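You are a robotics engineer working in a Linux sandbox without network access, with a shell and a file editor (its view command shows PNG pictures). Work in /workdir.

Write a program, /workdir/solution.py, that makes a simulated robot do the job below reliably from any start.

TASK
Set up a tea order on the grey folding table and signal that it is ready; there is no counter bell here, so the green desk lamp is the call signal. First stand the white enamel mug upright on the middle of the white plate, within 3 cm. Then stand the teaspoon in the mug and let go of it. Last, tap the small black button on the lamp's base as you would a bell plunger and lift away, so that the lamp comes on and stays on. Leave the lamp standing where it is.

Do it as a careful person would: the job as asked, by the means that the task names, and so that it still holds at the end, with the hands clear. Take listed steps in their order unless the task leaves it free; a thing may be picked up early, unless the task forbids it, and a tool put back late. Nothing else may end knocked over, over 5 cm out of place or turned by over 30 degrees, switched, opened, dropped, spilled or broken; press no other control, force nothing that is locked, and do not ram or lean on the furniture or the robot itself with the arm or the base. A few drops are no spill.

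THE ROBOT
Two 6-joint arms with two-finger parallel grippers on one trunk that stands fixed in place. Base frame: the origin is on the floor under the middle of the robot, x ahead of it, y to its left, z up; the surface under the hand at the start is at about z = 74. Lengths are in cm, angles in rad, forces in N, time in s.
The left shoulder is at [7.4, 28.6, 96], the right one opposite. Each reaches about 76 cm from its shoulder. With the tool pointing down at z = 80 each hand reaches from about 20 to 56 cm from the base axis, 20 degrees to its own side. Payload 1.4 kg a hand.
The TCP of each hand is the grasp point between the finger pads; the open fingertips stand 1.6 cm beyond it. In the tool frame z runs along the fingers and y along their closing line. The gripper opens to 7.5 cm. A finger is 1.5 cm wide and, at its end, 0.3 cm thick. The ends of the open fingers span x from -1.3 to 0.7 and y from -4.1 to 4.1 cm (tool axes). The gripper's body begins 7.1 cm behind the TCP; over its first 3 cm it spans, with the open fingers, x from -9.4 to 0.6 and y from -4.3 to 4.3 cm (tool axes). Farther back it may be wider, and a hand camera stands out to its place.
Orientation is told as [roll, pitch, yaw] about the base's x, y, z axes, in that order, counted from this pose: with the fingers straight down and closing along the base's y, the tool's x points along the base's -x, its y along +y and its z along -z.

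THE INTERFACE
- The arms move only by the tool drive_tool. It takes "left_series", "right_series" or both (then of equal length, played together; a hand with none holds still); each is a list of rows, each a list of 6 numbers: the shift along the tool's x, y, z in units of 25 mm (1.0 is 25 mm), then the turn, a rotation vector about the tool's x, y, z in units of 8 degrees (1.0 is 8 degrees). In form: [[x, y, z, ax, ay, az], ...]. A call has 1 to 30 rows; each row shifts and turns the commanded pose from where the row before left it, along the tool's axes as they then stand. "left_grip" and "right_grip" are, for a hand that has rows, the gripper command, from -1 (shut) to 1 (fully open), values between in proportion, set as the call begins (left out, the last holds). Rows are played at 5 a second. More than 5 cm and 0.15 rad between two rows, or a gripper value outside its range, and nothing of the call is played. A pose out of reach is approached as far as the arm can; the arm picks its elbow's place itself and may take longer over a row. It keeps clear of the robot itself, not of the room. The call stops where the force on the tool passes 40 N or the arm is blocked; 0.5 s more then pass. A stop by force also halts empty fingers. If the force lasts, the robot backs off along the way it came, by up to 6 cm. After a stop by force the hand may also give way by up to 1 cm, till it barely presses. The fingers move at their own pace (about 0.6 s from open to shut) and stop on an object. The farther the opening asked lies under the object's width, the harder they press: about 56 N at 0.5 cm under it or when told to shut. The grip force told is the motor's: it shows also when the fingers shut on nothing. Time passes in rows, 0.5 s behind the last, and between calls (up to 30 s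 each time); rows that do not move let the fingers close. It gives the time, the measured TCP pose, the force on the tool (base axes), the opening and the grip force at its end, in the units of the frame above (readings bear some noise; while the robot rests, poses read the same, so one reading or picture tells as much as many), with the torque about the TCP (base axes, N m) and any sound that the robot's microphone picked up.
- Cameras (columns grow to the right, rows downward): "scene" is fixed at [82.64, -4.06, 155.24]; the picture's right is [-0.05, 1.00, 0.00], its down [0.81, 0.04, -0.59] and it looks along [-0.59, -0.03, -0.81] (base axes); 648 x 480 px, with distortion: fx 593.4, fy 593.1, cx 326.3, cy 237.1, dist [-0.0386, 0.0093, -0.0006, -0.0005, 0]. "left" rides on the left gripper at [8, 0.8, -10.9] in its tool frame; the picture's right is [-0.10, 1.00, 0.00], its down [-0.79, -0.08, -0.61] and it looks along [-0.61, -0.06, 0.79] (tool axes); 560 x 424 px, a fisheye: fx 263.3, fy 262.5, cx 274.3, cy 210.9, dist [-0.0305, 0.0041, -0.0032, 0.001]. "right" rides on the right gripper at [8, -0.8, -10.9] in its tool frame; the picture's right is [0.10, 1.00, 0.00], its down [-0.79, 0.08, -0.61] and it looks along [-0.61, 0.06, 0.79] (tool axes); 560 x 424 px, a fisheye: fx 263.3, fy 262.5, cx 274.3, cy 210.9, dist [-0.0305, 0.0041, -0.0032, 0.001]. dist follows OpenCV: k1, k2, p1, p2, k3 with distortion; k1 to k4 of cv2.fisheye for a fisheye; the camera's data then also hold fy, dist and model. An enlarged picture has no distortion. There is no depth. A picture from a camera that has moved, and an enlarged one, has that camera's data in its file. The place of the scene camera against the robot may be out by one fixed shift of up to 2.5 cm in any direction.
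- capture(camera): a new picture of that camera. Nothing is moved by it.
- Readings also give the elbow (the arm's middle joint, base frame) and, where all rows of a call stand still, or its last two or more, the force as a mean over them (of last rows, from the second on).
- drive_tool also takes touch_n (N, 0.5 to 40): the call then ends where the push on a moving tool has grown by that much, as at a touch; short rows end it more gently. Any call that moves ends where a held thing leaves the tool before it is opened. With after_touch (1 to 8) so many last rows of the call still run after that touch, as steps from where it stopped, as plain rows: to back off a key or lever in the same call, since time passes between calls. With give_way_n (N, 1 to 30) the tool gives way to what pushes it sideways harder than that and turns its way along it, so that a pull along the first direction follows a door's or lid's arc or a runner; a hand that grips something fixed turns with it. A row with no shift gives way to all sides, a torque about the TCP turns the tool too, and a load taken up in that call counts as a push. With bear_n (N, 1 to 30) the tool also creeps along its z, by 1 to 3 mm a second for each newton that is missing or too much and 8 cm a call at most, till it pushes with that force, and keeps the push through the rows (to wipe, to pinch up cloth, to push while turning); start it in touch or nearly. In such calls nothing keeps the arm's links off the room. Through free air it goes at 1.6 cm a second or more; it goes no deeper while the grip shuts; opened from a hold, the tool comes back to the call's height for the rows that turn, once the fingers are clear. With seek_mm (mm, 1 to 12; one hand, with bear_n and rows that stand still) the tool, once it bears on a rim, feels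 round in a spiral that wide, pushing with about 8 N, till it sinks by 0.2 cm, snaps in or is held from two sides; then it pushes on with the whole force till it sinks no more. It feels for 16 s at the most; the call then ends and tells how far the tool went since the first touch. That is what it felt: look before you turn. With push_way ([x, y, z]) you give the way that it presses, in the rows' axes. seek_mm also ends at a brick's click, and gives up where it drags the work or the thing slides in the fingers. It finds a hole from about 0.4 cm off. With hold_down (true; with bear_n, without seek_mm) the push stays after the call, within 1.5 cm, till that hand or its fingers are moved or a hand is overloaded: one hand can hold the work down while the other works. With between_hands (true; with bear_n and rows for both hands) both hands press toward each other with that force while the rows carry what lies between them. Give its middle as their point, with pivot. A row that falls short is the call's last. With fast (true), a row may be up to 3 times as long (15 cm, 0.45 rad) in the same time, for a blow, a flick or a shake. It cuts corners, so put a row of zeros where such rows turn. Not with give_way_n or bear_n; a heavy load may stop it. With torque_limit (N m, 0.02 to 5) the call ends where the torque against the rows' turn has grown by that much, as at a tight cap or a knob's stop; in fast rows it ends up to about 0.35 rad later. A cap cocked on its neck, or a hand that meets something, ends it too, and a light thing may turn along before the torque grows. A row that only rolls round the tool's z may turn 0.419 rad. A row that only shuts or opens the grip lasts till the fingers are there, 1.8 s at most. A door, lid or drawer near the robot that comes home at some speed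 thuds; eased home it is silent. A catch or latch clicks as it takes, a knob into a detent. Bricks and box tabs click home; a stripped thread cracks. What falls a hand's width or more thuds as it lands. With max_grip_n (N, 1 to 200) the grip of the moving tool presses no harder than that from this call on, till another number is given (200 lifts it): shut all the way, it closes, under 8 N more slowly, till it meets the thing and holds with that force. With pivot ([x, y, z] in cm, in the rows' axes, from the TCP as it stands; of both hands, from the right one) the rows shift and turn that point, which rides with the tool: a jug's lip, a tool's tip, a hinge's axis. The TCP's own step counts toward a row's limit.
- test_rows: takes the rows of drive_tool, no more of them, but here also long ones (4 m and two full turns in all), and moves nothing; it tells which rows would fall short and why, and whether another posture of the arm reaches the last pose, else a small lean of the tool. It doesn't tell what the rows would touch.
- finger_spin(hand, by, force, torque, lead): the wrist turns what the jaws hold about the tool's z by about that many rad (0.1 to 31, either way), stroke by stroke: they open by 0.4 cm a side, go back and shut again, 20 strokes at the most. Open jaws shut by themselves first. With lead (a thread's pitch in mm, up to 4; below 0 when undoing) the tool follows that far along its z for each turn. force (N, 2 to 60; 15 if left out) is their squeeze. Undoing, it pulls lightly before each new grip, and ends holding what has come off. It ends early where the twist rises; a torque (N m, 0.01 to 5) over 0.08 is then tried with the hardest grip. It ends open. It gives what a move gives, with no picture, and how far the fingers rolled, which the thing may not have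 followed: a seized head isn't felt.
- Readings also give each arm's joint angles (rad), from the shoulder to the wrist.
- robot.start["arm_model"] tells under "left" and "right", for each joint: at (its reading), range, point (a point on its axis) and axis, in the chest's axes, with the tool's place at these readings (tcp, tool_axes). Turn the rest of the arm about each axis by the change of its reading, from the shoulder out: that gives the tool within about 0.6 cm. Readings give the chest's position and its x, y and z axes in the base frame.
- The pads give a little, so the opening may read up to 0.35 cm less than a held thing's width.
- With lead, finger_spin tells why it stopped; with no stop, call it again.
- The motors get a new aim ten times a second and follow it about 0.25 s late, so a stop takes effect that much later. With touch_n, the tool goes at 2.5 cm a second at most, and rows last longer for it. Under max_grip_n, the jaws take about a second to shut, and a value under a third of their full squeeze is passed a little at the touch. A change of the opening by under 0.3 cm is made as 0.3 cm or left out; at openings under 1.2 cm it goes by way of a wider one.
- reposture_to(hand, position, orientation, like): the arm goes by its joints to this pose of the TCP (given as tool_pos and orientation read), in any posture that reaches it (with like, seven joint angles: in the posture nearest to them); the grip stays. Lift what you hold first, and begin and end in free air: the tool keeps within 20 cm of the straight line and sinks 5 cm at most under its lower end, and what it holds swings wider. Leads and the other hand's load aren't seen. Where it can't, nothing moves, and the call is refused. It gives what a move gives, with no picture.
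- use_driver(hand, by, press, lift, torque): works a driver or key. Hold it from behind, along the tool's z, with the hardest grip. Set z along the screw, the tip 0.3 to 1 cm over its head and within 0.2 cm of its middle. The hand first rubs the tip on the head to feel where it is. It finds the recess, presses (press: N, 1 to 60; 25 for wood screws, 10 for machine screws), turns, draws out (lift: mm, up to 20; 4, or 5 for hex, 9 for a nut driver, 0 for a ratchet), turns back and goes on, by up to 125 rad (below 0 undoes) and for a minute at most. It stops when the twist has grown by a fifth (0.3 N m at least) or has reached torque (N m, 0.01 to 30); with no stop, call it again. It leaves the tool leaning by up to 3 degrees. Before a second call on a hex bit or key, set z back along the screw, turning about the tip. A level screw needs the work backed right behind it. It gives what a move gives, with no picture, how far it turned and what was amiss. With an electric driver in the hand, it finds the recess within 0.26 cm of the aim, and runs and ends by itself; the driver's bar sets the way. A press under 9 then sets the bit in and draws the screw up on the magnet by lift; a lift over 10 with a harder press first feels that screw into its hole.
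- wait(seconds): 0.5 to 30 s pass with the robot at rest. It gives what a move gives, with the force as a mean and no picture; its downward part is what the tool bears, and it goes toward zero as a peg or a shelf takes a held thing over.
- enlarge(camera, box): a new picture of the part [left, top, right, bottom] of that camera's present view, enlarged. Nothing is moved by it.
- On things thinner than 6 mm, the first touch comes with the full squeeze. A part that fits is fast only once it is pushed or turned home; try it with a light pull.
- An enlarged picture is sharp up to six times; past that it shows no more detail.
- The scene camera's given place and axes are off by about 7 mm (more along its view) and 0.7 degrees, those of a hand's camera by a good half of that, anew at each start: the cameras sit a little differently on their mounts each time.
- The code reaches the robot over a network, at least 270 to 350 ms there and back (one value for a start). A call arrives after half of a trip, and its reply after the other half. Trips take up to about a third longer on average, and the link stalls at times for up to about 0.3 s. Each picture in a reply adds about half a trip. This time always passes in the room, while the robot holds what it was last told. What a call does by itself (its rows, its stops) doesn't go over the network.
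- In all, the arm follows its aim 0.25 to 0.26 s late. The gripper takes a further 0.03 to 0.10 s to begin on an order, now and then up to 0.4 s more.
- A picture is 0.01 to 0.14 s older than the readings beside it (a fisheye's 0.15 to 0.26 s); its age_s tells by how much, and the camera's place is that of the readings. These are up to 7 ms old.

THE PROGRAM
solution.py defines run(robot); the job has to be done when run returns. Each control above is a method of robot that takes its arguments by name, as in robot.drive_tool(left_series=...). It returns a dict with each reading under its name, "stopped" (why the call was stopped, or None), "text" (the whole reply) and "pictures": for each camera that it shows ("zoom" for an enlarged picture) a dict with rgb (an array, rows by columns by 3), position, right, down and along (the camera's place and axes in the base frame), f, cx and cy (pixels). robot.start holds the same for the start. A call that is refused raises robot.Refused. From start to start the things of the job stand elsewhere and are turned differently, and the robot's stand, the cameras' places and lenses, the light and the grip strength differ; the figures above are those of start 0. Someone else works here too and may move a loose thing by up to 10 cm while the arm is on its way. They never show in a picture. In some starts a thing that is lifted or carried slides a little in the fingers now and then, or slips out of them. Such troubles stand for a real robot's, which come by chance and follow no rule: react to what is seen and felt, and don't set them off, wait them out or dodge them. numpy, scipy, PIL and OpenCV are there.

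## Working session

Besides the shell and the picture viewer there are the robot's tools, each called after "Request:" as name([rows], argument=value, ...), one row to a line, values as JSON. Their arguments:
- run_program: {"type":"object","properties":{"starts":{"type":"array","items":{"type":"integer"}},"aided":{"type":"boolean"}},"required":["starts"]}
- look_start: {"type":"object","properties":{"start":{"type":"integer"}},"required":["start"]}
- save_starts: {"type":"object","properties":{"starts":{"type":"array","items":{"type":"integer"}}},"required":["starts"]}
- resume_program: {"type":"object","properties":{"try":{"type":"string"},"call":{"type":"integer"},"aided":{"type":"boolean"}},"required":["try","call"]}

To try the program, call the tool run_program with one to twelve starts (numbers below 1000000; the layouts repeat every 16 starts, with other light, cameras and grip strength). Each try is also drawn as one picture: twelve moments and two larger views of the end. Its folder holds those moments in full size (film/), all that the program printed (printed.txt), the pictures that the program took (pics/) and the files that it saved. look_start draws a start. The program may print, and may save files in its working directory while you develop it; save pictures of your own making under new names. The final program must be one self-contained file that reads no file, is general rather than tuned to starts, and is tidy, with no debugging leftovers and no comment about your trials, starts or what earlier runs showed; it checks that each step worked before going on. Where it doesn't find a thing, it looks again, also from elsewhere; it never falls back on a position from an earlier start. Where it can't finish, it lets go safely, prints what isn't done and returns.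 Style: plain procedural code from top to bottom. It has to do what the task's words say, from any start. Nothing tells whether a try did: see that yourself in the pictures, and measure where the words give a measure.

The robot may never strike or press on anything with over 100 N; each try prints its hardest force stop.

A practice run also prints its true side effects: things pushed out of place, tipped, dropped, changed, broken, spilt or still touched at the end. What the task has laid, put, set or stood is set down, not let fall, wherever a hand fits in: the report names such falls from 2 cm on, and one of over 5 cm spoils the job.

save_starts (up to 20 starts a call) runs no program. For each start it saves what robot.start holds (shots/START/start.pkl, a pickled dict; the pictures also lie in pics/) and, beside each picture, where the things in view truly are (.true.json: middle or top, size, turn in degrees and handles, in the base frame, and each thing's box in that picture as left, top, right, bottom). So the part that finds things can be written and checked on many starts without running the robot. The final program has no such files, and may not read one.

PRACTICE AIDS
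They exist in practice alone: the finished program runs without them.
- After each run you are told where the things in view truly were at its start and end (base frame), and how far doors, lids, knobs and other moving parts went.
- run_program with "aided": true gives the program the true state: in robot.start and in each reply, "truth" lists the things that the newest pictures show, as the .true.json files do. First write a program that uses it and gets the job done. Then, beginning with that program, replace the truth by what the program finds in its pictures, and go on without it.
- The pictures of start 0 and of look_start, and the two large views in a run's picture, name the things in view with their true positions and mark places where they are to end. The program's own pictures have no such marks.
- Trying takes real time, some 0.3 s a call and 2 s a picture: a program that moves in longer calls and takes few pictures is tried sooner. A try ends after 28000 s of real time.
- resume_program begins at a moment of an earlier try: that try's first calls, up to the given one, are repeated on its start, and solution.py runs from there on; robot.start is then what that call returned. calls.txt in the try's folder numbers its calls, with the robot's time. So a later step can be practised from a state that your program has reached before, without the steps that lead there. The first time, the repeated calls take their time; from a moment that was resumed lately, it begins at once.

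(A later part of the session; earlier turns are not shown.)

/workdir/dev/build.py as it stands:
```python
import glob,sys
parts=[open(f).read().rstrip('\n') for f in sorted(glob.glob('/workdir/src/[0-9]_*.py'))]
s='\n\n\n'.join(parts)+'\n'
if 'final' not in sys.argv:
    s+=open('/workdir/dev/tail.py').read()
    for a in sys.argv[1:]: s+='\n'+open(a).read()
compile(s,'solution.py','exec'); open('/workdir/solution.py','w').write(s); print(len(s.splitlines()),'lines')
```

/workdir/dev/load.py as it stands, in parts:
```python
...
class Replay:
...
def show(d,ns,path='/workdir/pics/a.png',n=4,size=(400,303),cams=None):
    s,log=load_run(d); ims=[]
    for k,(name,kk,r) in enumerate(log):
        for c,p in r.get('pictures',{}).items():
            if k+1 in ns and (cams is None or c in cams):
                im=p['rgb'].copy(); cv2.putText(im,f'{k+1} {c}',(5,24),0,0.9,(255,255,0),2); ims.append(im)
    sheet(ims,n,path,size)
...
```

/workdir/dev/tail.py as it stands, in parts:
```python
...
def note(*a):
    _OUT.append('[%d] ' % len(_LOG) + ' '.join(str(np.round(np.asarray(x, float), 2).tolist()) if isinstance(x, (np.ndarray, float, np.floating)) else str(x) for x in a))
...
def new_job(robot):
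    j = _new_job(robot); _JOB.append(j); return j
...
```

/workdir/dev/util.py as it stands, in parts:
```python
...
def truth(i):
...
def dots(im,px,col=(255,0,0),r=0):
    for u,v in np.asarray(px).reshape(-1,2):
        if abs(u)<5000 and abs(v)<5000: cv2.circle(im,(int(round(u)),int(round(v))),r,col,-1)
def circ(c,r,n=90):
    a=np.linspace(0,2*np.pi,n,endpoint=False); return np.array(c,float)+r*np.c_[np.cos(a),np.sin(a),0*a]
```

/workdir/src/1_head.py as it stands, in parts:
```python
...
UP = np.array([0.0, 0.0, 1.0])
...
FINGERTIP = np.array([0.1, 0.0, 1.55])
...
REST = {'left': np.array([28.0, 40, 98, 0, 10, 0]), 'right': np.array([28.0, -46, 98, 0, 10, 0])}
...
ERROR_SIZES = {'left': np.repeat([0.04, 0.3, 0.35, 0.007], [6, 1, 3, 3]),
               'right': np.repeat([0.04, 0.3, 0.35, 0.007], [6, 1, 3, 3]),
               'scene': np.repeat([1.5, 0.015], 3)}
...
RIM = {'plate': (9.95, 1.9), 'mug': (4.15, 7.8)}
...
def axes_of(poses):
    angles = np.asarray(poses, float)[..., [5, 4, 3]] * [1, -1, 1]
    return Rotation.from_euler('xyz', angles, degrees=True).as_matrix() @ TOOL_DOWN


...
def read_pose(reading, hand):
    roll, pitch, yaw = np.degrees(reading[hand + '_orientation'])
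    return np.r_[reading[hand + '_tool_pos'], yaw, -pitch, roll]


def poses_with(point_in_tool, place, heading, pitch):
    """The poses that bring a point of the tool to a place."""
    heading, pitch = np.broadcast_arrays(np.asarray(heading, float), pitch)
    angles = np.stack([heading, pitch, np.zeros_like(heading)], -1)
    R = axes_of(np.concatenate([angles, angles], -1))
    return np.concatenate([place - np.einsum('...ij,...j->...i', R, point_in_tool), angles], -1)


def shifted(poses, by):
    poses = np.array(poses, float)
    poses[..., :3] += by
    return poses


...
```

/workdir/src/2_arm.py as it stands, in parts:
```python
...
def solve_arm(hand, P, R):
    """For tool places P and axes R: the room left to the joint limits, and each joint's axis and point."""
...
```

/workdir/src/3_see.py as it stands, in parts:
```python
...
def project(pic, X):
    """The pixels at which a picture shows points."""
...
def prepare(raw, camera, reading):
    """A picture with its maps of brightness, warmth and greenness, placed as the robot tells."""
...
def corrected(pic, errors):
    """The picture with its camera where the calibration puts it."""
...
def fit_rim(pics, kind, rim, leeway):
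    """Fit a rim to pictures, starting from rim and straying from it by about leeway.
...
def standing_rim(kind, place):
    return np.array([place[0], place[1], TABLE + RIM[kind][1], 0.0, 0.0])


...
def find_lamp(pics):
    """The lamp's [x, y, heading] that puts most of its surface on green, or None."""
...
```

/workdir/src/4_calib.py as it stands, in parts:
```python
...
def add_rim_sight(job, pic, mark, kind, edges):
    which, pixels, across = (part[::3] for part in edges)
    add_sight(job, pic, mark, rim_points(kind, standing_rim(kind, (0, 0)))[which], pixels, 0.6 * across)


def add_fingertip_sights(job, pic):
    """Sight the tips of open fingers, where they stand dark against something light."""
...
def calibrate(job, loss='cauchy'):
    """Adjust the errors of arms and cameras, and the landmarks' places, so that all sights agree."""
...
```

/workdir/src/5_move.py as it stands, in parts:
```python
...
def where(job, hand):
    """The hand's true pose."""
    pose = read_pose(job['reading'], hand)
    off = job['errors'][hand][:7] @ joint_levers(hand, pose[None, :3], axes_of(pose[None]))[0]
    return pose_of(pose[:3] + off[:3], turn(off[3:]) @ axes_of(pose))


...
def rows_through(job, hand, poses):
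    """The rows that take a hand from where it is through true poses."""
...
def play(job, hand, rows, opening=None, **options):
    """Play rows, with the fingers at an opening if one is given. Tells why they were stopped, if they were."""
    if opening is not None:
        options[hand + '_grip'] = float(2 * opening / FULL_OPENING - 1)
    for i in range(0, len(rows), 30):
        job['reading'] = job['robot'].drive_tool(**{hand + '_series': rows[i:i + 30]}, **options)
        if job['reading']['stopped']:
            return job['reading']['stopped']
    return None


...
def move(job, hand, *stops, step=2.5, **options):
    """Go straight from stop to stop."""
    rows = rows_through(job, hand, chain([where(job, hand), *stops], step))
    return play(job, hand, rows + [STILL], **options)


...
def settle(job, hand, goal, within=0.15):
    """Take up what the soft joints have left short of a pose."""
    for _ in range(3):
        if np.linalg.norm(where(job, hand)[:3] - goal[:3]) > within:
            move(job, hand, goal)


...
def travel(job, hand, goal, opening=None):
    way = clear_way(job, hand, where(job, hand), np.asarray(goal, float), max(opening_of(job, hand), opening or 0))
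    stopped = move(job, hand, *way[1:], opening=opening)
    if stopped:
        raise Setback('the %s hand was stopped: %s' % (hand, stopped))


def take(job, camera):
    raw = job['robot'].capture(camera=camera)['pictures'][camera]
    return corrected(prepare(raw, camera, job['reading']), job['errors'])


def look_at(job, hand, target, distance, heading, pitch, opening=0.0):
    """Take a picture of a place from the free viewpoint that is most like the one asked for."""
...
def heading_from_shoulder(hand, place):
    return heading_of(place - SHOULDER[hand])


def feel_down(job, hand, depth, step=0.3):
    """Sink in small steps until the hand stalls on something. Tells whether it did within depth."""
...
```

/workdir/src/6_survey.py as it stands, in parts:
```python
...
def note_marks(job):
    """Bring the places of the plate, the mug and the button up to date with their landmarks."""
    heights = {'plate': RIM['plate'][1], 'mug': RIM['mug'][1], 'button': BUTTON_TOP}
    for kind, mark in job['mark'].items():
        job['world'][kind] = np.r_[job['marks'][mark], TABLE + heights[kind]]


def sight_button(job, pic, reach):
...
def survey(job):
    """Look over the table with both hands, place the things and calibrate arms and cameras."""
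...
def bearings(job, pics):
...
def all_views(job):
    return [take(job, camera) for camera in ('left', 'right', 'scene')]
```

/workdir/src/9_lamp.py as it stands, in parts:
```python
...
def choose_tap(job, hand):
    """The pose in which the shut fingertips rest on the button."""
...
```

View /workdir/pics/a.png

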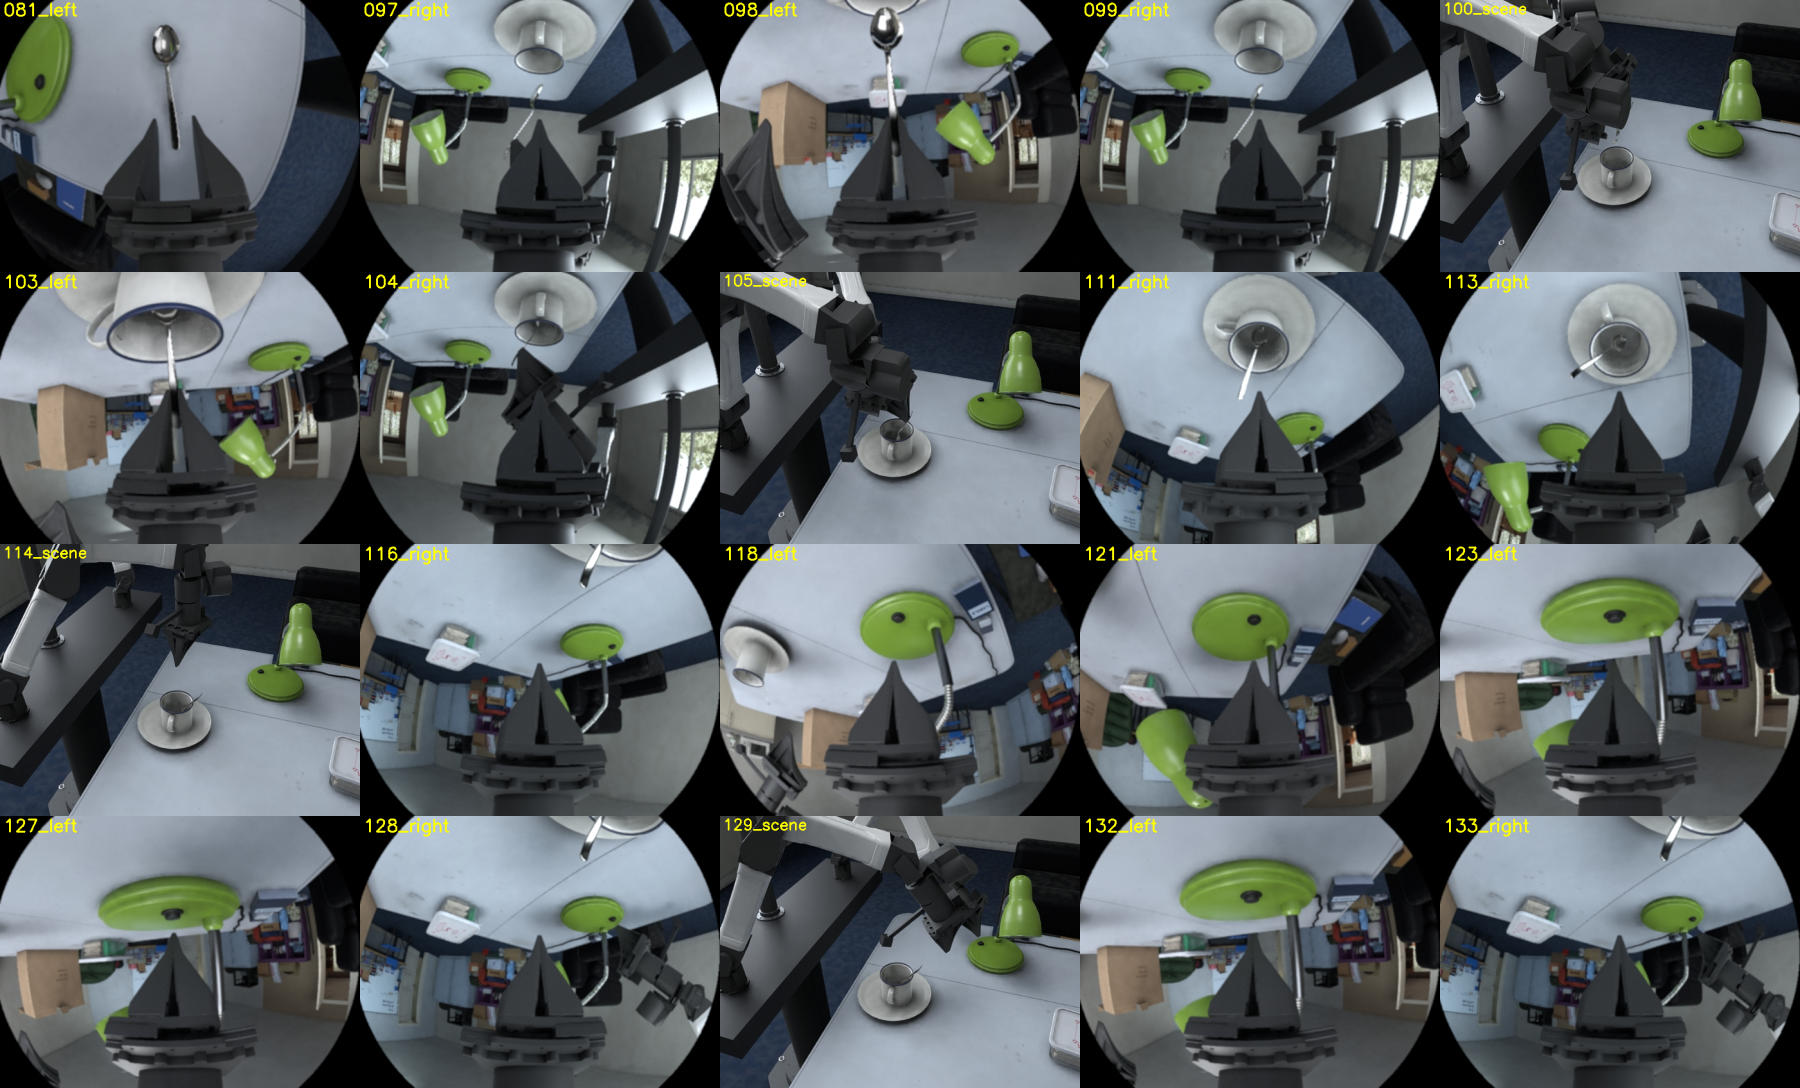

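```bash
cd /workdir; cat > dev/p_tap.py <<'E'
def _probe(robot):
    job = new_job(robot); survey(job); world = job['world']; hand = 'left'
    look_at(job, 'right', world['button'], 30, 75, 30)
    for turned in (-25, 25):
        sight_button(job, look_at(job, hand, world['button'], 20, heading_from_shoulder(hand, world['button']) + turned, 15), 3.0)
    calibrate(job); note_marks(job)
    tap = choose_tap(job, hand)
    def zoom():
        p = take(job, 'right'); u, v = project(p, world['button']); robot.enlarge(camera='right', box=[int(u-35), int(v-25), int(u+35), int(v+45)])
    travel(job, hand, shifted(tap, 3.0 * UP), 0.0); take(job, hand)
    move(job, hand, shifted(tap, 1.6 * UP)); settle(job, hand, shifted(tap, 1.0 * UP), 0.12); note('tap', tap); take(job, 'scene'); zoom()
    for i in range(9):
        play(job, 'left', rows_through(job, 'left', shifted(where(job, 'left'), [0, 0, -0.3])[None]))
        r = job['reading']; t = robot.capture(camera='left')['truth']
        note('down', where(job, 'left')[:3], np.array(r['left_contact_force']), [x['now'] for x in t if x['name'] == 'lamp button'], r['text'].split('\n')[-1][:60] if 'sound' in r['text'] else '')
        if i in (2, 5): zoom()
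        if r['left_contact_force'][2] > 16: break
    zoom(); move(job, hand, shifted(tap, 4.0 * UP)); all_views(job); zoom()
E
python3 dev/build.py dev/p_tap.py
```

```text
1316 lines
```

Request:
run_program(starts=[9], aided=true)

```text
start 9: the program ran to its end; ended at 79 s after 62 calls; force stops 0; side effects: none; picture: runs/011_start9/film.png
truly, at the start (base frame, cm): enamel mug middle [58.1, -15.7, 78.0], turned -90.0 degrees; side plate middle [39.7, -11.1, 75.0], turned 97.0 degrees; teaspoon middle [41.9, 15.6, 74.7], turned -72.0 degrees; lamp button middle [59.2, 17.3, 76.6], slid to -0.0 (shut 0.0, open 0.3); lamp gooseneck middle [65.7, 13.2, 96.7], turned to -0.0 degrees (shut -70.0, open 70.0); lamp neck middle [64.5, 18.7, 91.3], turned to 0.2 degrees (shut -35.0, open 30.0); lamp shade middle [67.7, 6.4, 97.9], turned to 0.0 degrees (shut -50.0, open 40.0)
truly, at the end (base frame, cm): enamel mug middle [58.1, -15.7, 78.0], turned -90.0 degrees; side plate middle [39.7, -11.1, 75.0], turned 97.0 degrees; teaspoon middle [41.9, 15.6, 74.7], turned -72.0 degrees; lamp button middle [59.2, 17.3, 76.6], slid to -0.0 (shut 0.0, open 0.3); desk lamp middle [64.2, 15.3, 80.8], turned -90.0 degrees; lamp neck middle [64.5, 18.7, 91.3], turned to 0.3 degrees (shut -35.0, open 30.0); packet of labels middle [65.8, 28.6, 74.6], turned -90.0 degrees; lamp gooseneck middle [65.7, 13.2, 96.7], turned to -0.0 degrees (shut -70.0, open 70.0); lamp shade middle [67.7, 6.4, 97.8], turned to 0.1 degrees (shut -50.0, open 40.0); pencil eraser middle [72.5, 28.1, 74.8], turned -98.0 degrees; mint tea sachet middle [85.1, -11.7, 76.9], turned -99.0 degrees; milk powder sachet middle [84.3, -16.6, 78.6], turned -98.0 degrees; milk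 powder sachet middle [84.3, -16.5, 76.9], turned -99.0 degrees; milk powder sachet middle [84.4, -16.4, 75.2], turned -100.0 degrees; lunch box lid middle [88.2, -15.7, 80.2], turned -99.0 degrees; lunch box middle [88.2, -15.7, 77.1], turned -99.0 degrees
truly, parts that move: lamp button slides from 0 (shut) to 3 (open) mm: -0 at the start, -0 to 0.5 on the way, -0 at the end; lamp gooseneck turns from -70 (shut) to 70 (open) degrees: -0 at the start, -0 to -0 on the way, -0 at the end; lamp neck turns from -35 (shut) to 30 (open) degrees: 0.2 at the start, 0.2 to 0.3 on the way, 0.3 at the end; lamp shade turns from -50 (shut) to 40 (open) degrees: 0 at the start, 0 to 0.1 on the way, 0.1 at the end
```

```bash
cd /workdir; cat runs/011_start9/notes.txt; python3 -c "
import sys; sys.path.insert(0,'dev')
from load import *
show('011',range(26,66),n=5,cams=('zoom',),size=(340,340))"
```

```text
[29] tap [58.5, 16.78, 78.27, -14.14, 50.0, 0.0]
[34] down [58.47, 16.78, 78.97] [-0.1, 0.4, 2.8] [-0.0] 
[36] down [58.48, 16.77, 78.76] [-0.5, -0.7, 2.0] [-0.0] 
[38] down [58.47, 16.77, 78.43] [-0.9, -0.4, 2.4] [-0.0] 
[42] down [58.44, 16.78, 78.05] [-1.0, -1.3, 2.2] [-0.0] 
[44] down [58.45, 16.87, 77.71] [-0.9, -1.0, 0.9] [-0.0] 
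[46] down [58.49, 16.77, 77.58] [-0.1, -0.7, 1.7] [-0.0] 
[50] down [58.4, 16.77, 77.0] [-0.7, -0.6, 2.1] [-0.0] 
[52] down [58.53, 16.77, 76.89] [-2.1, -0.6, 2.8] [-0.0] 
[54] down [58.57, 16.79, 76.92] [-2.1, 0.1, 3.5] [0.04] 
[62] world {'lamp': [64.1, 14.7, 2.8], 'plate': [39.8, -11.5, 75.9], 'mug': [58.1, -15.0, 81.8], 'button': [59.4, 16.6, 77.0]}
[62] left [-0.37, 0.32, -0.53, -0.85, -0.3, 0.8, 0.0, 0.67, 0.4, 0.27, 0.08, -1.91, -0.02]
[62] right [-0.19, 0.02, 0.15, -0.34, -0.04, 0.14, 0.36, 1.65, -0.68, 0.29, -0.09, -1.98, 0.11]
[62] scene [0.66, -0.14, -1.87, -0.25, 0.28, -0.66]
```

View /workdir/pics/a.png

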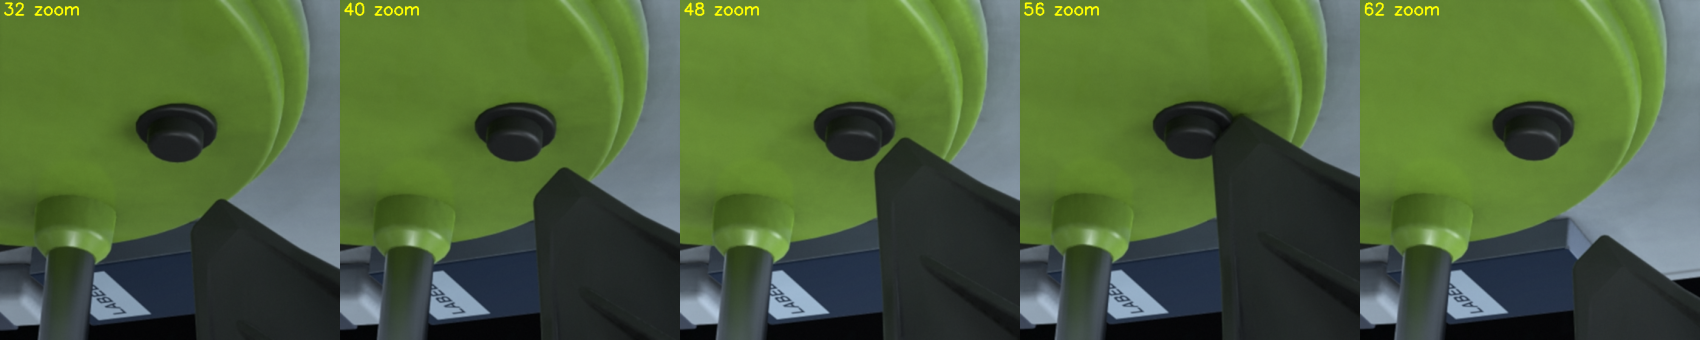

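```bash
cd /workdir; cat > dev/t6.py <<'E'
from load import *
R=Replay('011'); job=new_job(R); survey(job); world=job['world']; hand='left'
look_at(job, 'right', world['button'], 30, 75, 30)
for turned in (-25, 25):
    sight_button(job, look_at(job, hand, world['button'], 20, heading_from_shoulder(hand, world['button']) + turned, 15), 3.0)
calibrate(job); note_marks(job)
print([(s[0]['camera'][0],s[1],len(s[2])) for s in job['sights']])
s,log=R.start,R.log; ims=[]; rd=s; b=world['button']
for n,(name,k,r) in enumerate(log):
    if name=='drive_tool': rd=r
    for c,raw in r.get('pictures',{}).items():
        if n+1 in (27,49,55,61) or (c=='zoom' and n+1 in (48,)) or (c=='left' and n+1 in (23,25,28)):
            cam='right' if c=='zoom' else c
            p=corrected(prepare(raw,cam,rd),job['errors']); im=raw['rgb'].copy(); z=1 if c=='zoom' else 3
            im=cv2.resize(im,None,fx=z,fy=z,interpolation=cv2.INTER_CUBIC); P=lambda X:(project(p,X)+.5)*z-.5
            dots(im,P(circ(np.r_[b[:2]+[5,-2],74.8],8.8)),r=1); dots(im,P(circ(np.r_[b[:2],76.3],.95,24)),(255,255,0),1); dots(im,P(circ(b,.6,24)),(0,255,255),1)
            job['reading']=rd; w=where(job,'left'); dots(im,P(w[:3]+np.array([[0,0,0],[.4,0,1.5],[-.5,0,1.5]])@axes_of(w).T),(255,0,255),3)
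            u,v=P(b).astype(int); u=np.clip(u,280,im.shape[1]-280); v=np.clip(v,280,im.shape[0]-280); im=im[v-280:v+280,u-280:u+280].copy(); cv2.putText(im,f'{n+1}{c}',(5,24),0,.9,(255,255,0),2); ims.append(im)
sheet(ims,4,'pics/a.png',(460,460))
E
python3 dev/t6.py
```

```text
[('s', 0, 24), ('s', 1, 19), ('s', 2, 2), ('r', 0, 24), ('r', None, 2), ('r', None, 2), ('l', 0, 21), ('l', None, 2), ('l', None, 2), ('r', 0, 24), ('r', 1, 18), ('r', None, 2), ('r', None, 2), ('r', 0, 24), ('r', 1, 17), ('r', 0, 24), ('r', 2, 2), ('r', 0, 24), ('r', 1, 19), ('s', 0, 24), ('s', 1, 19), ('s', 2, 2), ('l', 0, 22), ('l', 2, 2), ('l', None, 2), ('l', None, 2), ('l', 0, 18), ('l', 1, 16), ('l', 0, 24), ('l', 1, 17), ('l', 0, 22), ('l', 2, 2), ('l', 2, 2), ('l', 2, 2)]
```

View /workdir/pics/a.png

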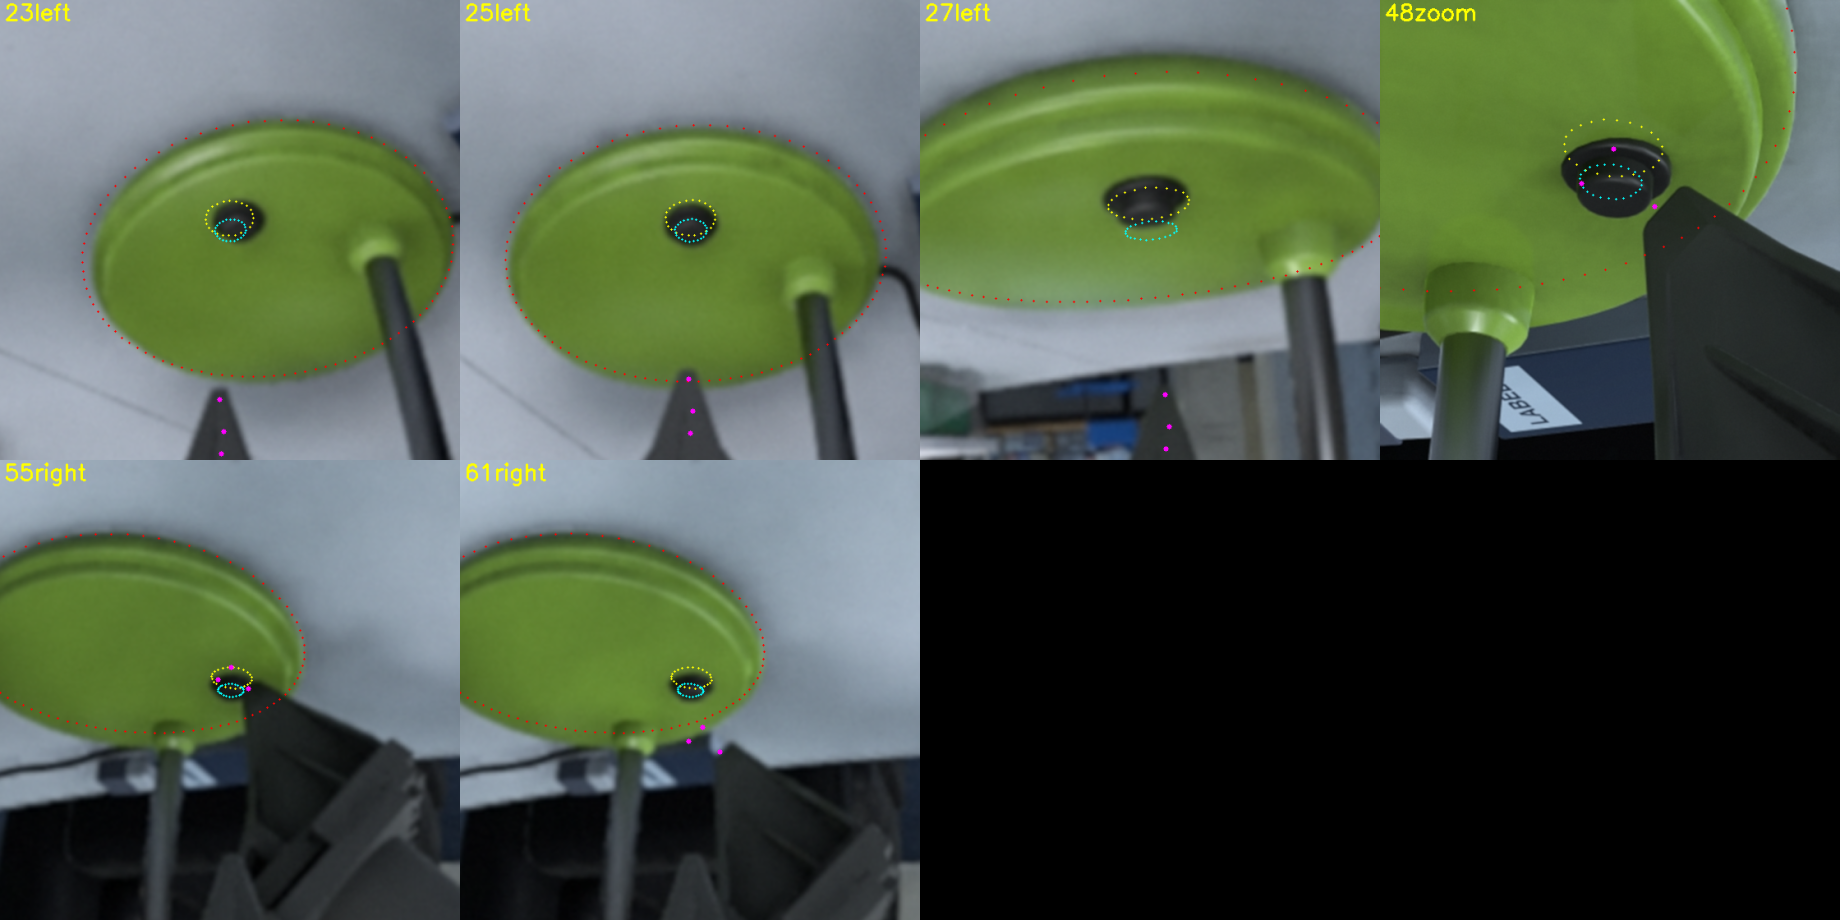

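```bash
cd /workdir; cat > dev/p_touch.py <<'E'
def _probe(robot):
    job = new_job(robot); survey(job); hand = 'left'
    spot = np.array([46, 27, 74.])
    look_at(job, 'right', spot, 36, 80, 35)
    for o, pt in ((7.5, 0), (3, 0), (0, 0), (0, -25), (0, 25), (0, 48), (3, 48), (7.5, 48)):
        g = poses_with(FINGERTIP, spot, 0, pt); travel(job, hand, shifted(g, 4 * UP), o); move(job, hand, shifted(g, 0.8 * UP))
        t = feel_down(job, hand, 3.0); w = where(job, hand); note(o, pt, t, w, read_pose(job['reading'], hand)[:3])
        p = take(job, 'right'); u, v = project(p, spot); robot.enlarge(camera='right', box=[int(u-35), int(v-20), int(u+35), int(v+50)])
        move(job, hand, shifted(g, 4 * UP))
E
python3 dev/build.py dev/p_touch.py
```

```text
1307 lines
```

Request:
run_program(starts=[9], aided=true)

```text
start 9: the program ran to its end; ended at 165 s after 133 calls; force stops 0; side effects: none; picture: runs/012_start9/film.png
truly, at the start (base frame, cm): enamel mug middle [58.1, -15.7, 78.0], turned -90.0 degrees; side plate middle [39.7, -11.1, 75.0], turned 97.0 degrees; teaspoon middle [41.9, 15.6, 74.7], turned -72.0 degrees; lamp button middle [59.2, 17.3, 76.6], slid to -0.0 (shut 0.0, open 0.3); lamp gooseneck middle [65.7, 13.2, 96.7], turned to -0.0 degrees (shut -70.0, open 70.0); lamp neck middle [64.5, 18.7, 91.3], turned to 0.2 degrees (shut -35.0, open 30.0); lamp shade middle [67.7, 6.4, 97.9], turned to 0.0 degrees (shut -50.0, open 40.0)
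truly, at the end (base frame, cm): enamel mug middle [58.1, -15.7, 78.0], turned -90.0 degrees; side plate middle [39.7, -11.1, 75.0], turned 97.0 degrees; teaspoon middle [41.9, 15.6, 74.7], turned -72.0 degrees; lamp button middle [59.2, 17.3, 76.6], slid to -0.0 (shut 0.0, open 0.3); desk lamp middle [64.2, 15.3, 80.8], turned -90.0 degrees; lamp neck middle [64.5, 18.7, 91.3], turned to 0.2 degrees (shut -35.0, open 30.0); lamp gooseneck middle [65.7, 13.2, 96.7], turned to -0.0 degrees (shut -70.0, open 70.0); packet of labels middle [65.8, 28.6, 74.6], turned -90.0 degrees; lamp shade middle [67.7, 6.4, 97.9], turned to 0.0 degrees (shut -50.0, open 40.0); pencil eraser middle [72.5, 28.1, 74.8], turned -98.0 degrees; mint tea sachet middle [85.1, -11.7, 76.9], turned -99.0 degrees; milk powder sachet middle [84.3, -16.6, 78.6], turned -98.0 degrees; milk powder sachet middle [84.3, -16.5, 76.9], turned -99.0 degrees; milk powder sachet middle [84.4, -16.4, 75.2], turned -100.0 degrees
truly, parts that move: lamp button slides from 0 (shut) to 3 (open) mm: -0 at the start, -0 to -0 on the way, -0 at the end; lamp gooseneck turns from -70 (shut) to 70 (open) degrees: -0 at the start, -0 to -0 on the way, -0 at the end; lamp neck turns from -35 (shut) to 30 (open) degrees: 0.2 at the start, 0.2 to 0.2 on the way, 0.2 at the end; lamp shade turns from -50 (shut) to 40 (open) degrees: 0 at the start, 0 to 0 on the way, 0 at the end
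```

```bash
cd /workdir; cat runs/012_start9/notes.txt; python3 -c "
import sys; sys.path.insert(0,'dev')
from load import *
show('012',range(22,166),n=4,cams=('zoom',),size=(340,340))"
```

```text
[30] 7.5 0 True [46.64, 26.92, 75.26, -0.1, 0.24, -0.26] [45.37, 27.61, 75.61]
[45] 3 0 True [46.84, 27.0, 75.28, -0.09, 2.12, -0.08] [45.56, 27.69, 75.59]
[60] 0 0 True [46.7, 27.03, 75.28, 0.14, 1.89, -0.1] [45.42, 27.72, 75.6]
[76] 0 -25 False [46.64, 26.98, 76.68, -0.02, -17.03, 0.23] [45.63, 27.65, 77.34]
[90] 0 25 True [46.28, 26.96, 75.16, 0.05, 26.52, 0.03] [44.91, 27.67, 75.02]
[103] 0 48 True [45.08, 27.02, 74.66, -0.43, 48.99, 0.33] [43.83, 27.73, 74.23]
[117] 3 48 True [45.34, 26.92, 74.69, 0.23, 49.11, -0.11] [44.1, 27.64, 74.26]
[130] 7.5 48 True [45.17, 26.94, 74.69, -0.3, 48.6, -0.16] [43.92, 27.65, 74.26]
[133] world {'lamp': [64.1, 14.7, 2.8], 'plate': [39.8, -11.5, 75.9], 'mug': [58.1, -14.9, 81.8], 'button': [59.2, 16.6, 77.0]}
[133] left [-0.34, 0.25, -0.47, -0.87, -0.35, 0.84, -0.38, 0.67, 0.35, 0.2, -0.04, -1.97, 0.05]
[133] right [-0.15, 0.05, 0.18, -0.38, -0.04, 0.14, 0.55, 1.72, -0.67, 0.23, -0.0, -2.08, 0.16]
[133] scene [0.88, -0.01, -1.88, -0.29, 0.36, -0.35]
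```

View /workdir/pics/a.png

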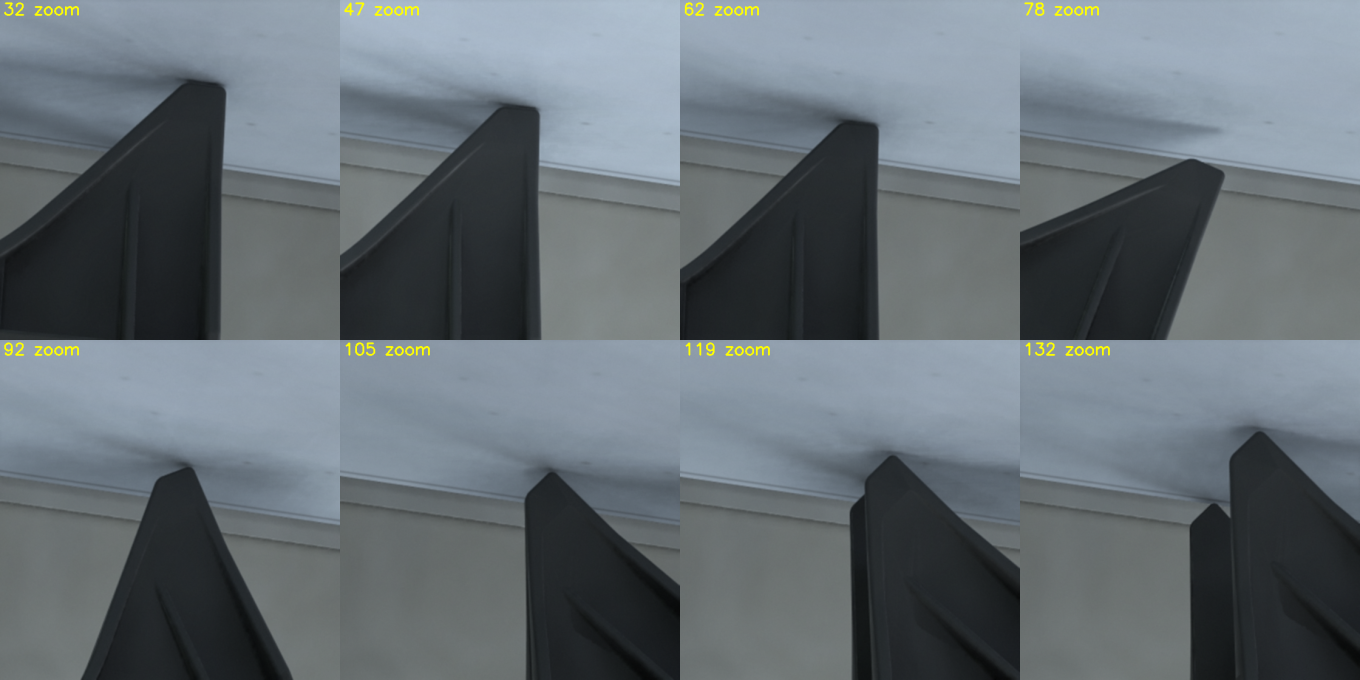

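```bash
cd /workdir; cat > dev/c1.py <<'E'
from load import *
D={}
for i in (2,7,9,15):
    s,log=pickle.load(open(f'runs/005_start{i}/log.pkl','rb'))
    class R: start=s
    job=new_job(R); pics=[prepare(raw,c,s) for c,raw in s['pictures'].items()]+[prepare(p,h,r) for h,r,p in log]
    job['world']['lamp']=find_lamp(pics[:3]); bearings(job,pics); bearings2=[corrected(p,job['errors']) for p in pics]
    job['sights']=[]
    for pic in bearings2:
        for kind in RIM:
            rim, shares, edges = fit_rim([pic], kind, standing_rim(kind, job['world'][kind]), np.array([1, 1, 0.7, 0.05, 0.05]))
            if shares[0] > 0.55: add_rim_sight(job, pic, job['mark'][kind], kind, edges[0])
        sight_button(job, pic, 3.5)
        if pic.get('opening', 0) > 7: add_fingertip_sights(job, pic)
    calibrate(job); note_marks(job); T=truth(i)
    tr={'plate':T['side plate']['centre'][:2],'mug':T['enamel mug']['centre'][:2],'button':T['lamp button']['centre'][:2]}
    note(i,len(job['sights']),*[job['world'][k][:2]-tr[k] for k in tr])
    for h in REST: note(job['errors'][h]/ERROR_SIZES[h])
    D[i]=(job['sights'],{v:k for k,v in job['mark'].items()},tr,job['errors'])
pickle.dump(D,open('dev/sights.pkl','wb'))
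E
python3 dev/c1.py
cat > dev/c2.py <<'E'
from load import *
D=pickle.load(open('dev/sights.pkl','rb'))
def torque(pic):
    P,R=pic['tool']; _,ax,pt=solve_arm(pic['camera'],P[None],R[None]); ax,pt=ax[0],pt[0]
    com=[(pt[1]+pt[2])/2,(pt[2]+pt[3])/2,pt[4],P+R@[-3.3,0,-11]]; m=[1.2,1.0,0.5,0.9]
    return np.array([sum(mm*np.cross(c-pt[j],-UP)@ax[j] for c,mm,k in zip(com,m,[1,2,3,5]) if k>=j) for j in range(6)])*0.0981
for mode in ('plain','nuis','comp','lash'):
  print(mode)
  for i,(S,names,tr,err) in D.items():
    for h in REST:
        V=[s for s in S if s[0]['camera']==h]; TQ=[torque(s[0]) for s in V]
        def res(x):
            e=x[:13]*ERROR_SIZES[h]; nu=x[13:18]; out=[]
            for (pic,mark,pts,px,ac),tq in zip(V,TQ):
                ee=e.copy(); ee[:6]+=x[18:24]*0.005*tq+x[24:30]*0.005*np.tanh(tq/0.05)
                p=corrected(pic,{h:ee})
                if mark is None: X=p['hand'][0]+pts@p['hand'][1].T
                else:
                    k=names[mark]; X=pts.copy()
                    if k=='plate': X[:,:2]*=1+nu[0]/9.95; X[:,2]+=nu[1]
                    elif k=='mug': X[:,:2]*=1+nu[2]/4.15; X[:,2]+=nu[3]
                    else: X[:,2]+=nu[4]
                    X=X+np.r_[tr[k],0]
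                out.append(((project(p,X)-px)*ac).sum(1))
            w=np.r_[np.ones(13),np.full(5,1e3 if mode=='plain' else 2),np.full(6,1 if mode in('comp',) else 1e3),np.full(6,1 if mode=='lash' else 1e3)]
            return np.concatenate(out+[0.5*x*w])
        f=least_squares(res,np.r_[err[h]/ERROR_SIZES[h],np.zeros(17)],loss='soft_l1',f_scale=.7,ftol=1e-5); x=f.x
        print(i,h[0],'cost %.0f'%f.cost,x[:7].round(1),x[7:13].round(1),x[13:18].round(2),(x[19:23]+x[25:29]).round(1))
E
python3 dev/c2.py
```

```text
2 76 [-1.06, 0.59] [-1.04, 0.97] [-1.83, 0.9]
[0.46, -0.05, 0.46, 1.24, 0.46, -1.69, -0.52, -1.63, 1.17, 1.76, 0.31, -0.08, 0.38]
[1.08, -0.05, 0.44, -0.67, -0.8, 0.08, 0.95, 0.54, -1.04, 0.3, 0.0, -0.25, -0.66]
7 69 [0.19, 1.19] [0.47, 1.74] [-1.08, 1.86]
[0.67, 0.02, 0.41, 0.38, 0.53, -0.37, 0.05, 0.06, 0.4, -1.44, -0.67, -0.62, -0.47]
[0.8, -0.03, -0.06, -1.01, 0.48, -0.77, 0.01, 0.36, -0.46, -0.66, 0.26, -0.64, -0.14]
9 68 [0.34, -0.3] [0.23, -0.46] [0.25, -0.48]
[-0.26, 0.29, 0.02, -1.39, -0.36, 0.69, 1.42, 0.72, 0.29, -0.09, -0.89, -2.29, 0.82]
[-0.33, -0.02, 0.2, -0.52, 0.13, -0.13, 0.55, 1.47, -0.59, 0.13, 0.13, -1.29, 0.2]
15 71 [0.14, -0.44] [-0.11, -0.88] [-0.01, -0.73]
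[-0.1, -0.04, 0.48, -1.29, -0.77, -0.17, 0.35, -0.26, -0.04, 0.54, -0.05, -1.14, -0.52]
[-0.27, 0.01, 0.58, -0.77, -0.2, -0.29, 1.64, 0.45, -1.22, -1.56, -0.89, 0.57, -1.15]
plain
2 l cost 204 [ 0.6  0.8 -0.5  1.2  0.6 -2.9  0.4] [-2.6  2.8  1.6  1.1 -0.2  9.8] [ 0.  0.  0.  0. -0.] [-0.  0.  0. -0.]
2 r cost 112 [ 0.3  0.2  0.2 -0.7 -0.7 -0.   1.4] [ 0.3 -1.2  0.4 -0.3  0.  -1.2] [ 0.  0.  0. -0. -0.] [ 0. -0.  0.  0.]
7 l cost 88 [ 0.2  0.7 -0.6  0.7  0.6 -0.8  0.3] [-0.5  1.1 -1.2  0.2 -0.3  3.2] [ 0.  0.  0. -0. -0.] [-0.  0.  0.  0.]
7 r cost 184 [ 0.1 -0.6  1.  -1.6  0.4 -0.8  0.9] [ 0.3 -0.3 -1.2  0.5  0.7  0.8] [ 0.  0.  0. -0.  0.] [ 0.  0. -0.  0.]
9 l cost 56 [-0.3  0.1  0.7 -1.8 -0.4  0.6  2.8] [ 1.   0.3 -0.5 -1.5 -2.3  0.8] [ 0.  0.  0. -0. -0.] [ 0. -0. -0.  0.]
9 r cost 115 [-0.1 -0.2  0.4 -0.6  0.1 -0.1  0.5] [ 1.6 -0.5  0.   0.2 -1.2  0.4] [ 0.  0.  0. -0. -0.] [ 0.  0. -0.  0.]
15 l cost 85 [ 0.1 -0.3  1.  -1.5 -0.8  0.1  0.8] [ 0.1 -0.6  0.5 -0.6 -1.3 -2.8] [ 0.  0.  0. -0. -0.] [ 0. -0. -0. -0.]
15 r cost 132 [ 0.1  0.1  0.4 -0.8 -0.2 -0.3  1.7] [ 0.3 -1.4 -1.4 -1.4  0.5 -1.2] [ 0.  0.  0. -0.  0.] [0. 0. 0. 0.]
nuis
2 l cost 161 [ 0.7  0.5 -0.3  1.2  0.5 -2.2 -0.2] [-1.6  2.5  1.5  1.6 -1.   5.6] [ 0.18  0.08  0.25  0.4  -0.31] [-0.  0.  0. -0.]
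2 r cost 72 [ 0.3  0.1  0.2 -0.6 -0.8  0.1  0.6] [ 0.6 -1.2  0.3 -0.3 -0.4 -1. ] [ 0.09 -0.03  0.13 -0.21 -0.26] [ 0. -0. -0.  0.]
7 l cost 61 [ 0.2  0.4 -0.3  0.6  0.6 -0.2 -0.1] [ 0.   0.7 -1.4  0.4 -0.5 -0.2] [ 0.17  0.08  0.2   0.29 -0.32] [-0.  0.  0.  0.]
7 r cost 146 [ 0.1 -0.3  0.8 -1.5  0.4 -0.7  0.8] [ 0.1 -0.4 -1.   0.4  0.9  0.5] [-0.03 -0.06  0.1  -0.45 -0.12] [ 0.  0. -0.  0.]
9 l cost 48 [-0.3  0.1  0.7 -1.9 -0.4  0.6  1.7] [ 1.1  0.4 -0.6 -1.4 -2.2  0.6] [ 0.04 -0.24  0.11 -0.38 -0.4 ] [ 0. -0. -0.  0.]
9 r cost 89 [-0.1  0.1  0.3 -0.6  0.1 -0.1  1. ] [ 1.6 -0.5  0.   0.3 -1.2  0.4] [ 0.05 -0.05  0.13 -0.28 -0.4 ] [ 0.  0. -0.  0.]
15 l cost 55 [ 0.1 -0.2  0.9 -1.5 -0.8 -0.3  1. ] [-0.4 -0.4  0.7 -0.8 -0.8 -0.8] [-0.06  0.04  0.09 -0.33 -0.54] [ 0. -0.  0. -0.]
15 r cost 90 [ 0.   0.1  0.3 -0.6 -0.2 -0.3  0.6] [ 0.5 -1.4 -1.3 -1.3 -0.1 -1.2] [ 0.04 -0.01  0.11 -0.39 -0.14] [-0.  0.  0.  0.]
comp
2 l cost 126 [ 0.6  1.1 -0.2  1.4  0.5 -1.   0.6] [-1.5  1.1  2.4  1.2 -0.8 -1.2] [ 0.17 -0.13  0.22  0.07 -0.45] [-0.3 -0.9  5.   3.1]
2 r cost 63 [ 0.3 -0.2  0.4 -0.6 -0.7 -0.   0.7] [ 0.4 -1.1  0.7  0.  -0.3 -0.5] [ 0.09 -0.08  0.15 -0.2  -0.25] [ 0.2 -0.2  1.5  8.7]
7 l cost 49 [ 0.2  0.7 -0.4  0.5  0.5 -0.1  0.7] [-0.3  0.4 -0.9 -0.2 -0.5 -0.8] [ 0.13 -0.13  0.16 -0.07 -0.36] [-0.1  0.   2.5  3.4]
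7 r cost 56 [ 0.2 -1.5  1.1 -1.1  0.4 -0.7 -0.3] [ 0.3 -0.3 -0.9  0.6 -0.1  0.6] [-0.04  0.34  0.12  0.14 -0.21] [ 0.7 -0.3 -0.2  2.5]
9 l cost 29 [-0.2 -0.9  1.1 -1.7 -0.4  0.7  0.4] [ 0.8  0.4 -0.3 -0.7 -1.7  0.5] [ 0.08 -0.02  0.12 -0.07 -0.29] [ 0.5 -0.3 -0.3  2.9]
9 r cost 78 [-0.  -0.5  0.4 -0.5  0.1 -0.1  0.3] [ 1.6 -0.6  0.1  0.2 -1.5  0.1] [ 0.06  0.08  0.15 -0.07 -0.26] [ 0.2 -0.  -0.1  1.6]
15 l cost 33 [ 0.  -1.2  0.8 -1.2 -0.7 -0.4 -0.1] [-0.6 -0.1  0.6  0.1 -0.2 -0.6] [-0.03  0.28  0.13  0.12 -0.28] [0.6 0.1 0.2 0.8]
15 r cost 85 [ 0.   0.2  0.3 -0.7 -0.2 -0.3  1. ] [ 0.4 -1.3 -0.9 -1.  -0.4 -1.2] [ 0.03 -0.07  0.11 -0.47 -0.25] [-0.1  0.2  0.6  5.2]
lash
2 l cost 155 [ 0.6  0.5 -0.5  1.3  0.5 -2.1 -0.4] [-1.7  2.4  1.5  1.5 -0.8  4.9] [ 0.17  0.15  0.23  0.43 -0.24] [ 0.1 -0.1  0.7 -0.3]
2 r cost 65 [ 0.3  0.1  0.3 -0.6 -0.8  0.   0.8] [ 0.6 -1.1  0.4  0.  -0.6 -0.7] [ 0.09 -0.08  0.14 -0.23 -0.29] [0.  0.  0.1 0.8]
7 l cost 53 [ 0.2  0.4 -0.5  0.7  0.6 -0.2  0.2] [-0.3  0.5 -1.   0.2 -0.2 -0.3] [ 0.13  0.05  0.16  0.14 -0.36] [ 0.1 -0.1  0.7  0.3]
7 r cost 127 [ 0.2 -0.4  0.9 -1.5  0.4 -0.7  1.1] [ 0.1 -0.3 -0.6  0.9  0.3  0.7] [-0.03 -0.13  0.11 -0.42 -0.28] [-0.1  0.1  0.6  2. ]
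9 l cost 44 [-0.2  0.   0.8 -1.9 -0.4  0.7  1.9] [ 1.   0.2 -0.3 -1.5 -2.4  0.3] [ 0.04 -0.25  0.11 -0.38 -0.45] [ 0.   0.1 -0.1  0.6]
9 r cost 87 [-0.   0.   0.4 -0.7  0.1 -0.1  1.1] [ 1.5 -0.5  0.1  0.2 -1.3  0.5] [ 0.06 -0.09  0.13 -0.29 -0.39] [0.  0.  0.3 0.6]
15 l cost 55 [ 0.1 -0.2  0.9 -1.4 -0.8 -0.3  1. ] [-0.4 -0.4  0.7 -0.8 -0.8 -0.8] [-0.06  0.05  0.09 -0.33 -0.52] [-0.   0.1  0.  -0.1]
15 r cost 71 [ 0.1  0.   0.4 -0.7 -0.2 -0.3  1.1] [ 0.4 -1.3 -0.8 -1.1 -0.4 -1. ] [ 0.03 -0.1   0.11 -0.44 -0.28] [0.  0.1 0.3 1.3]
```

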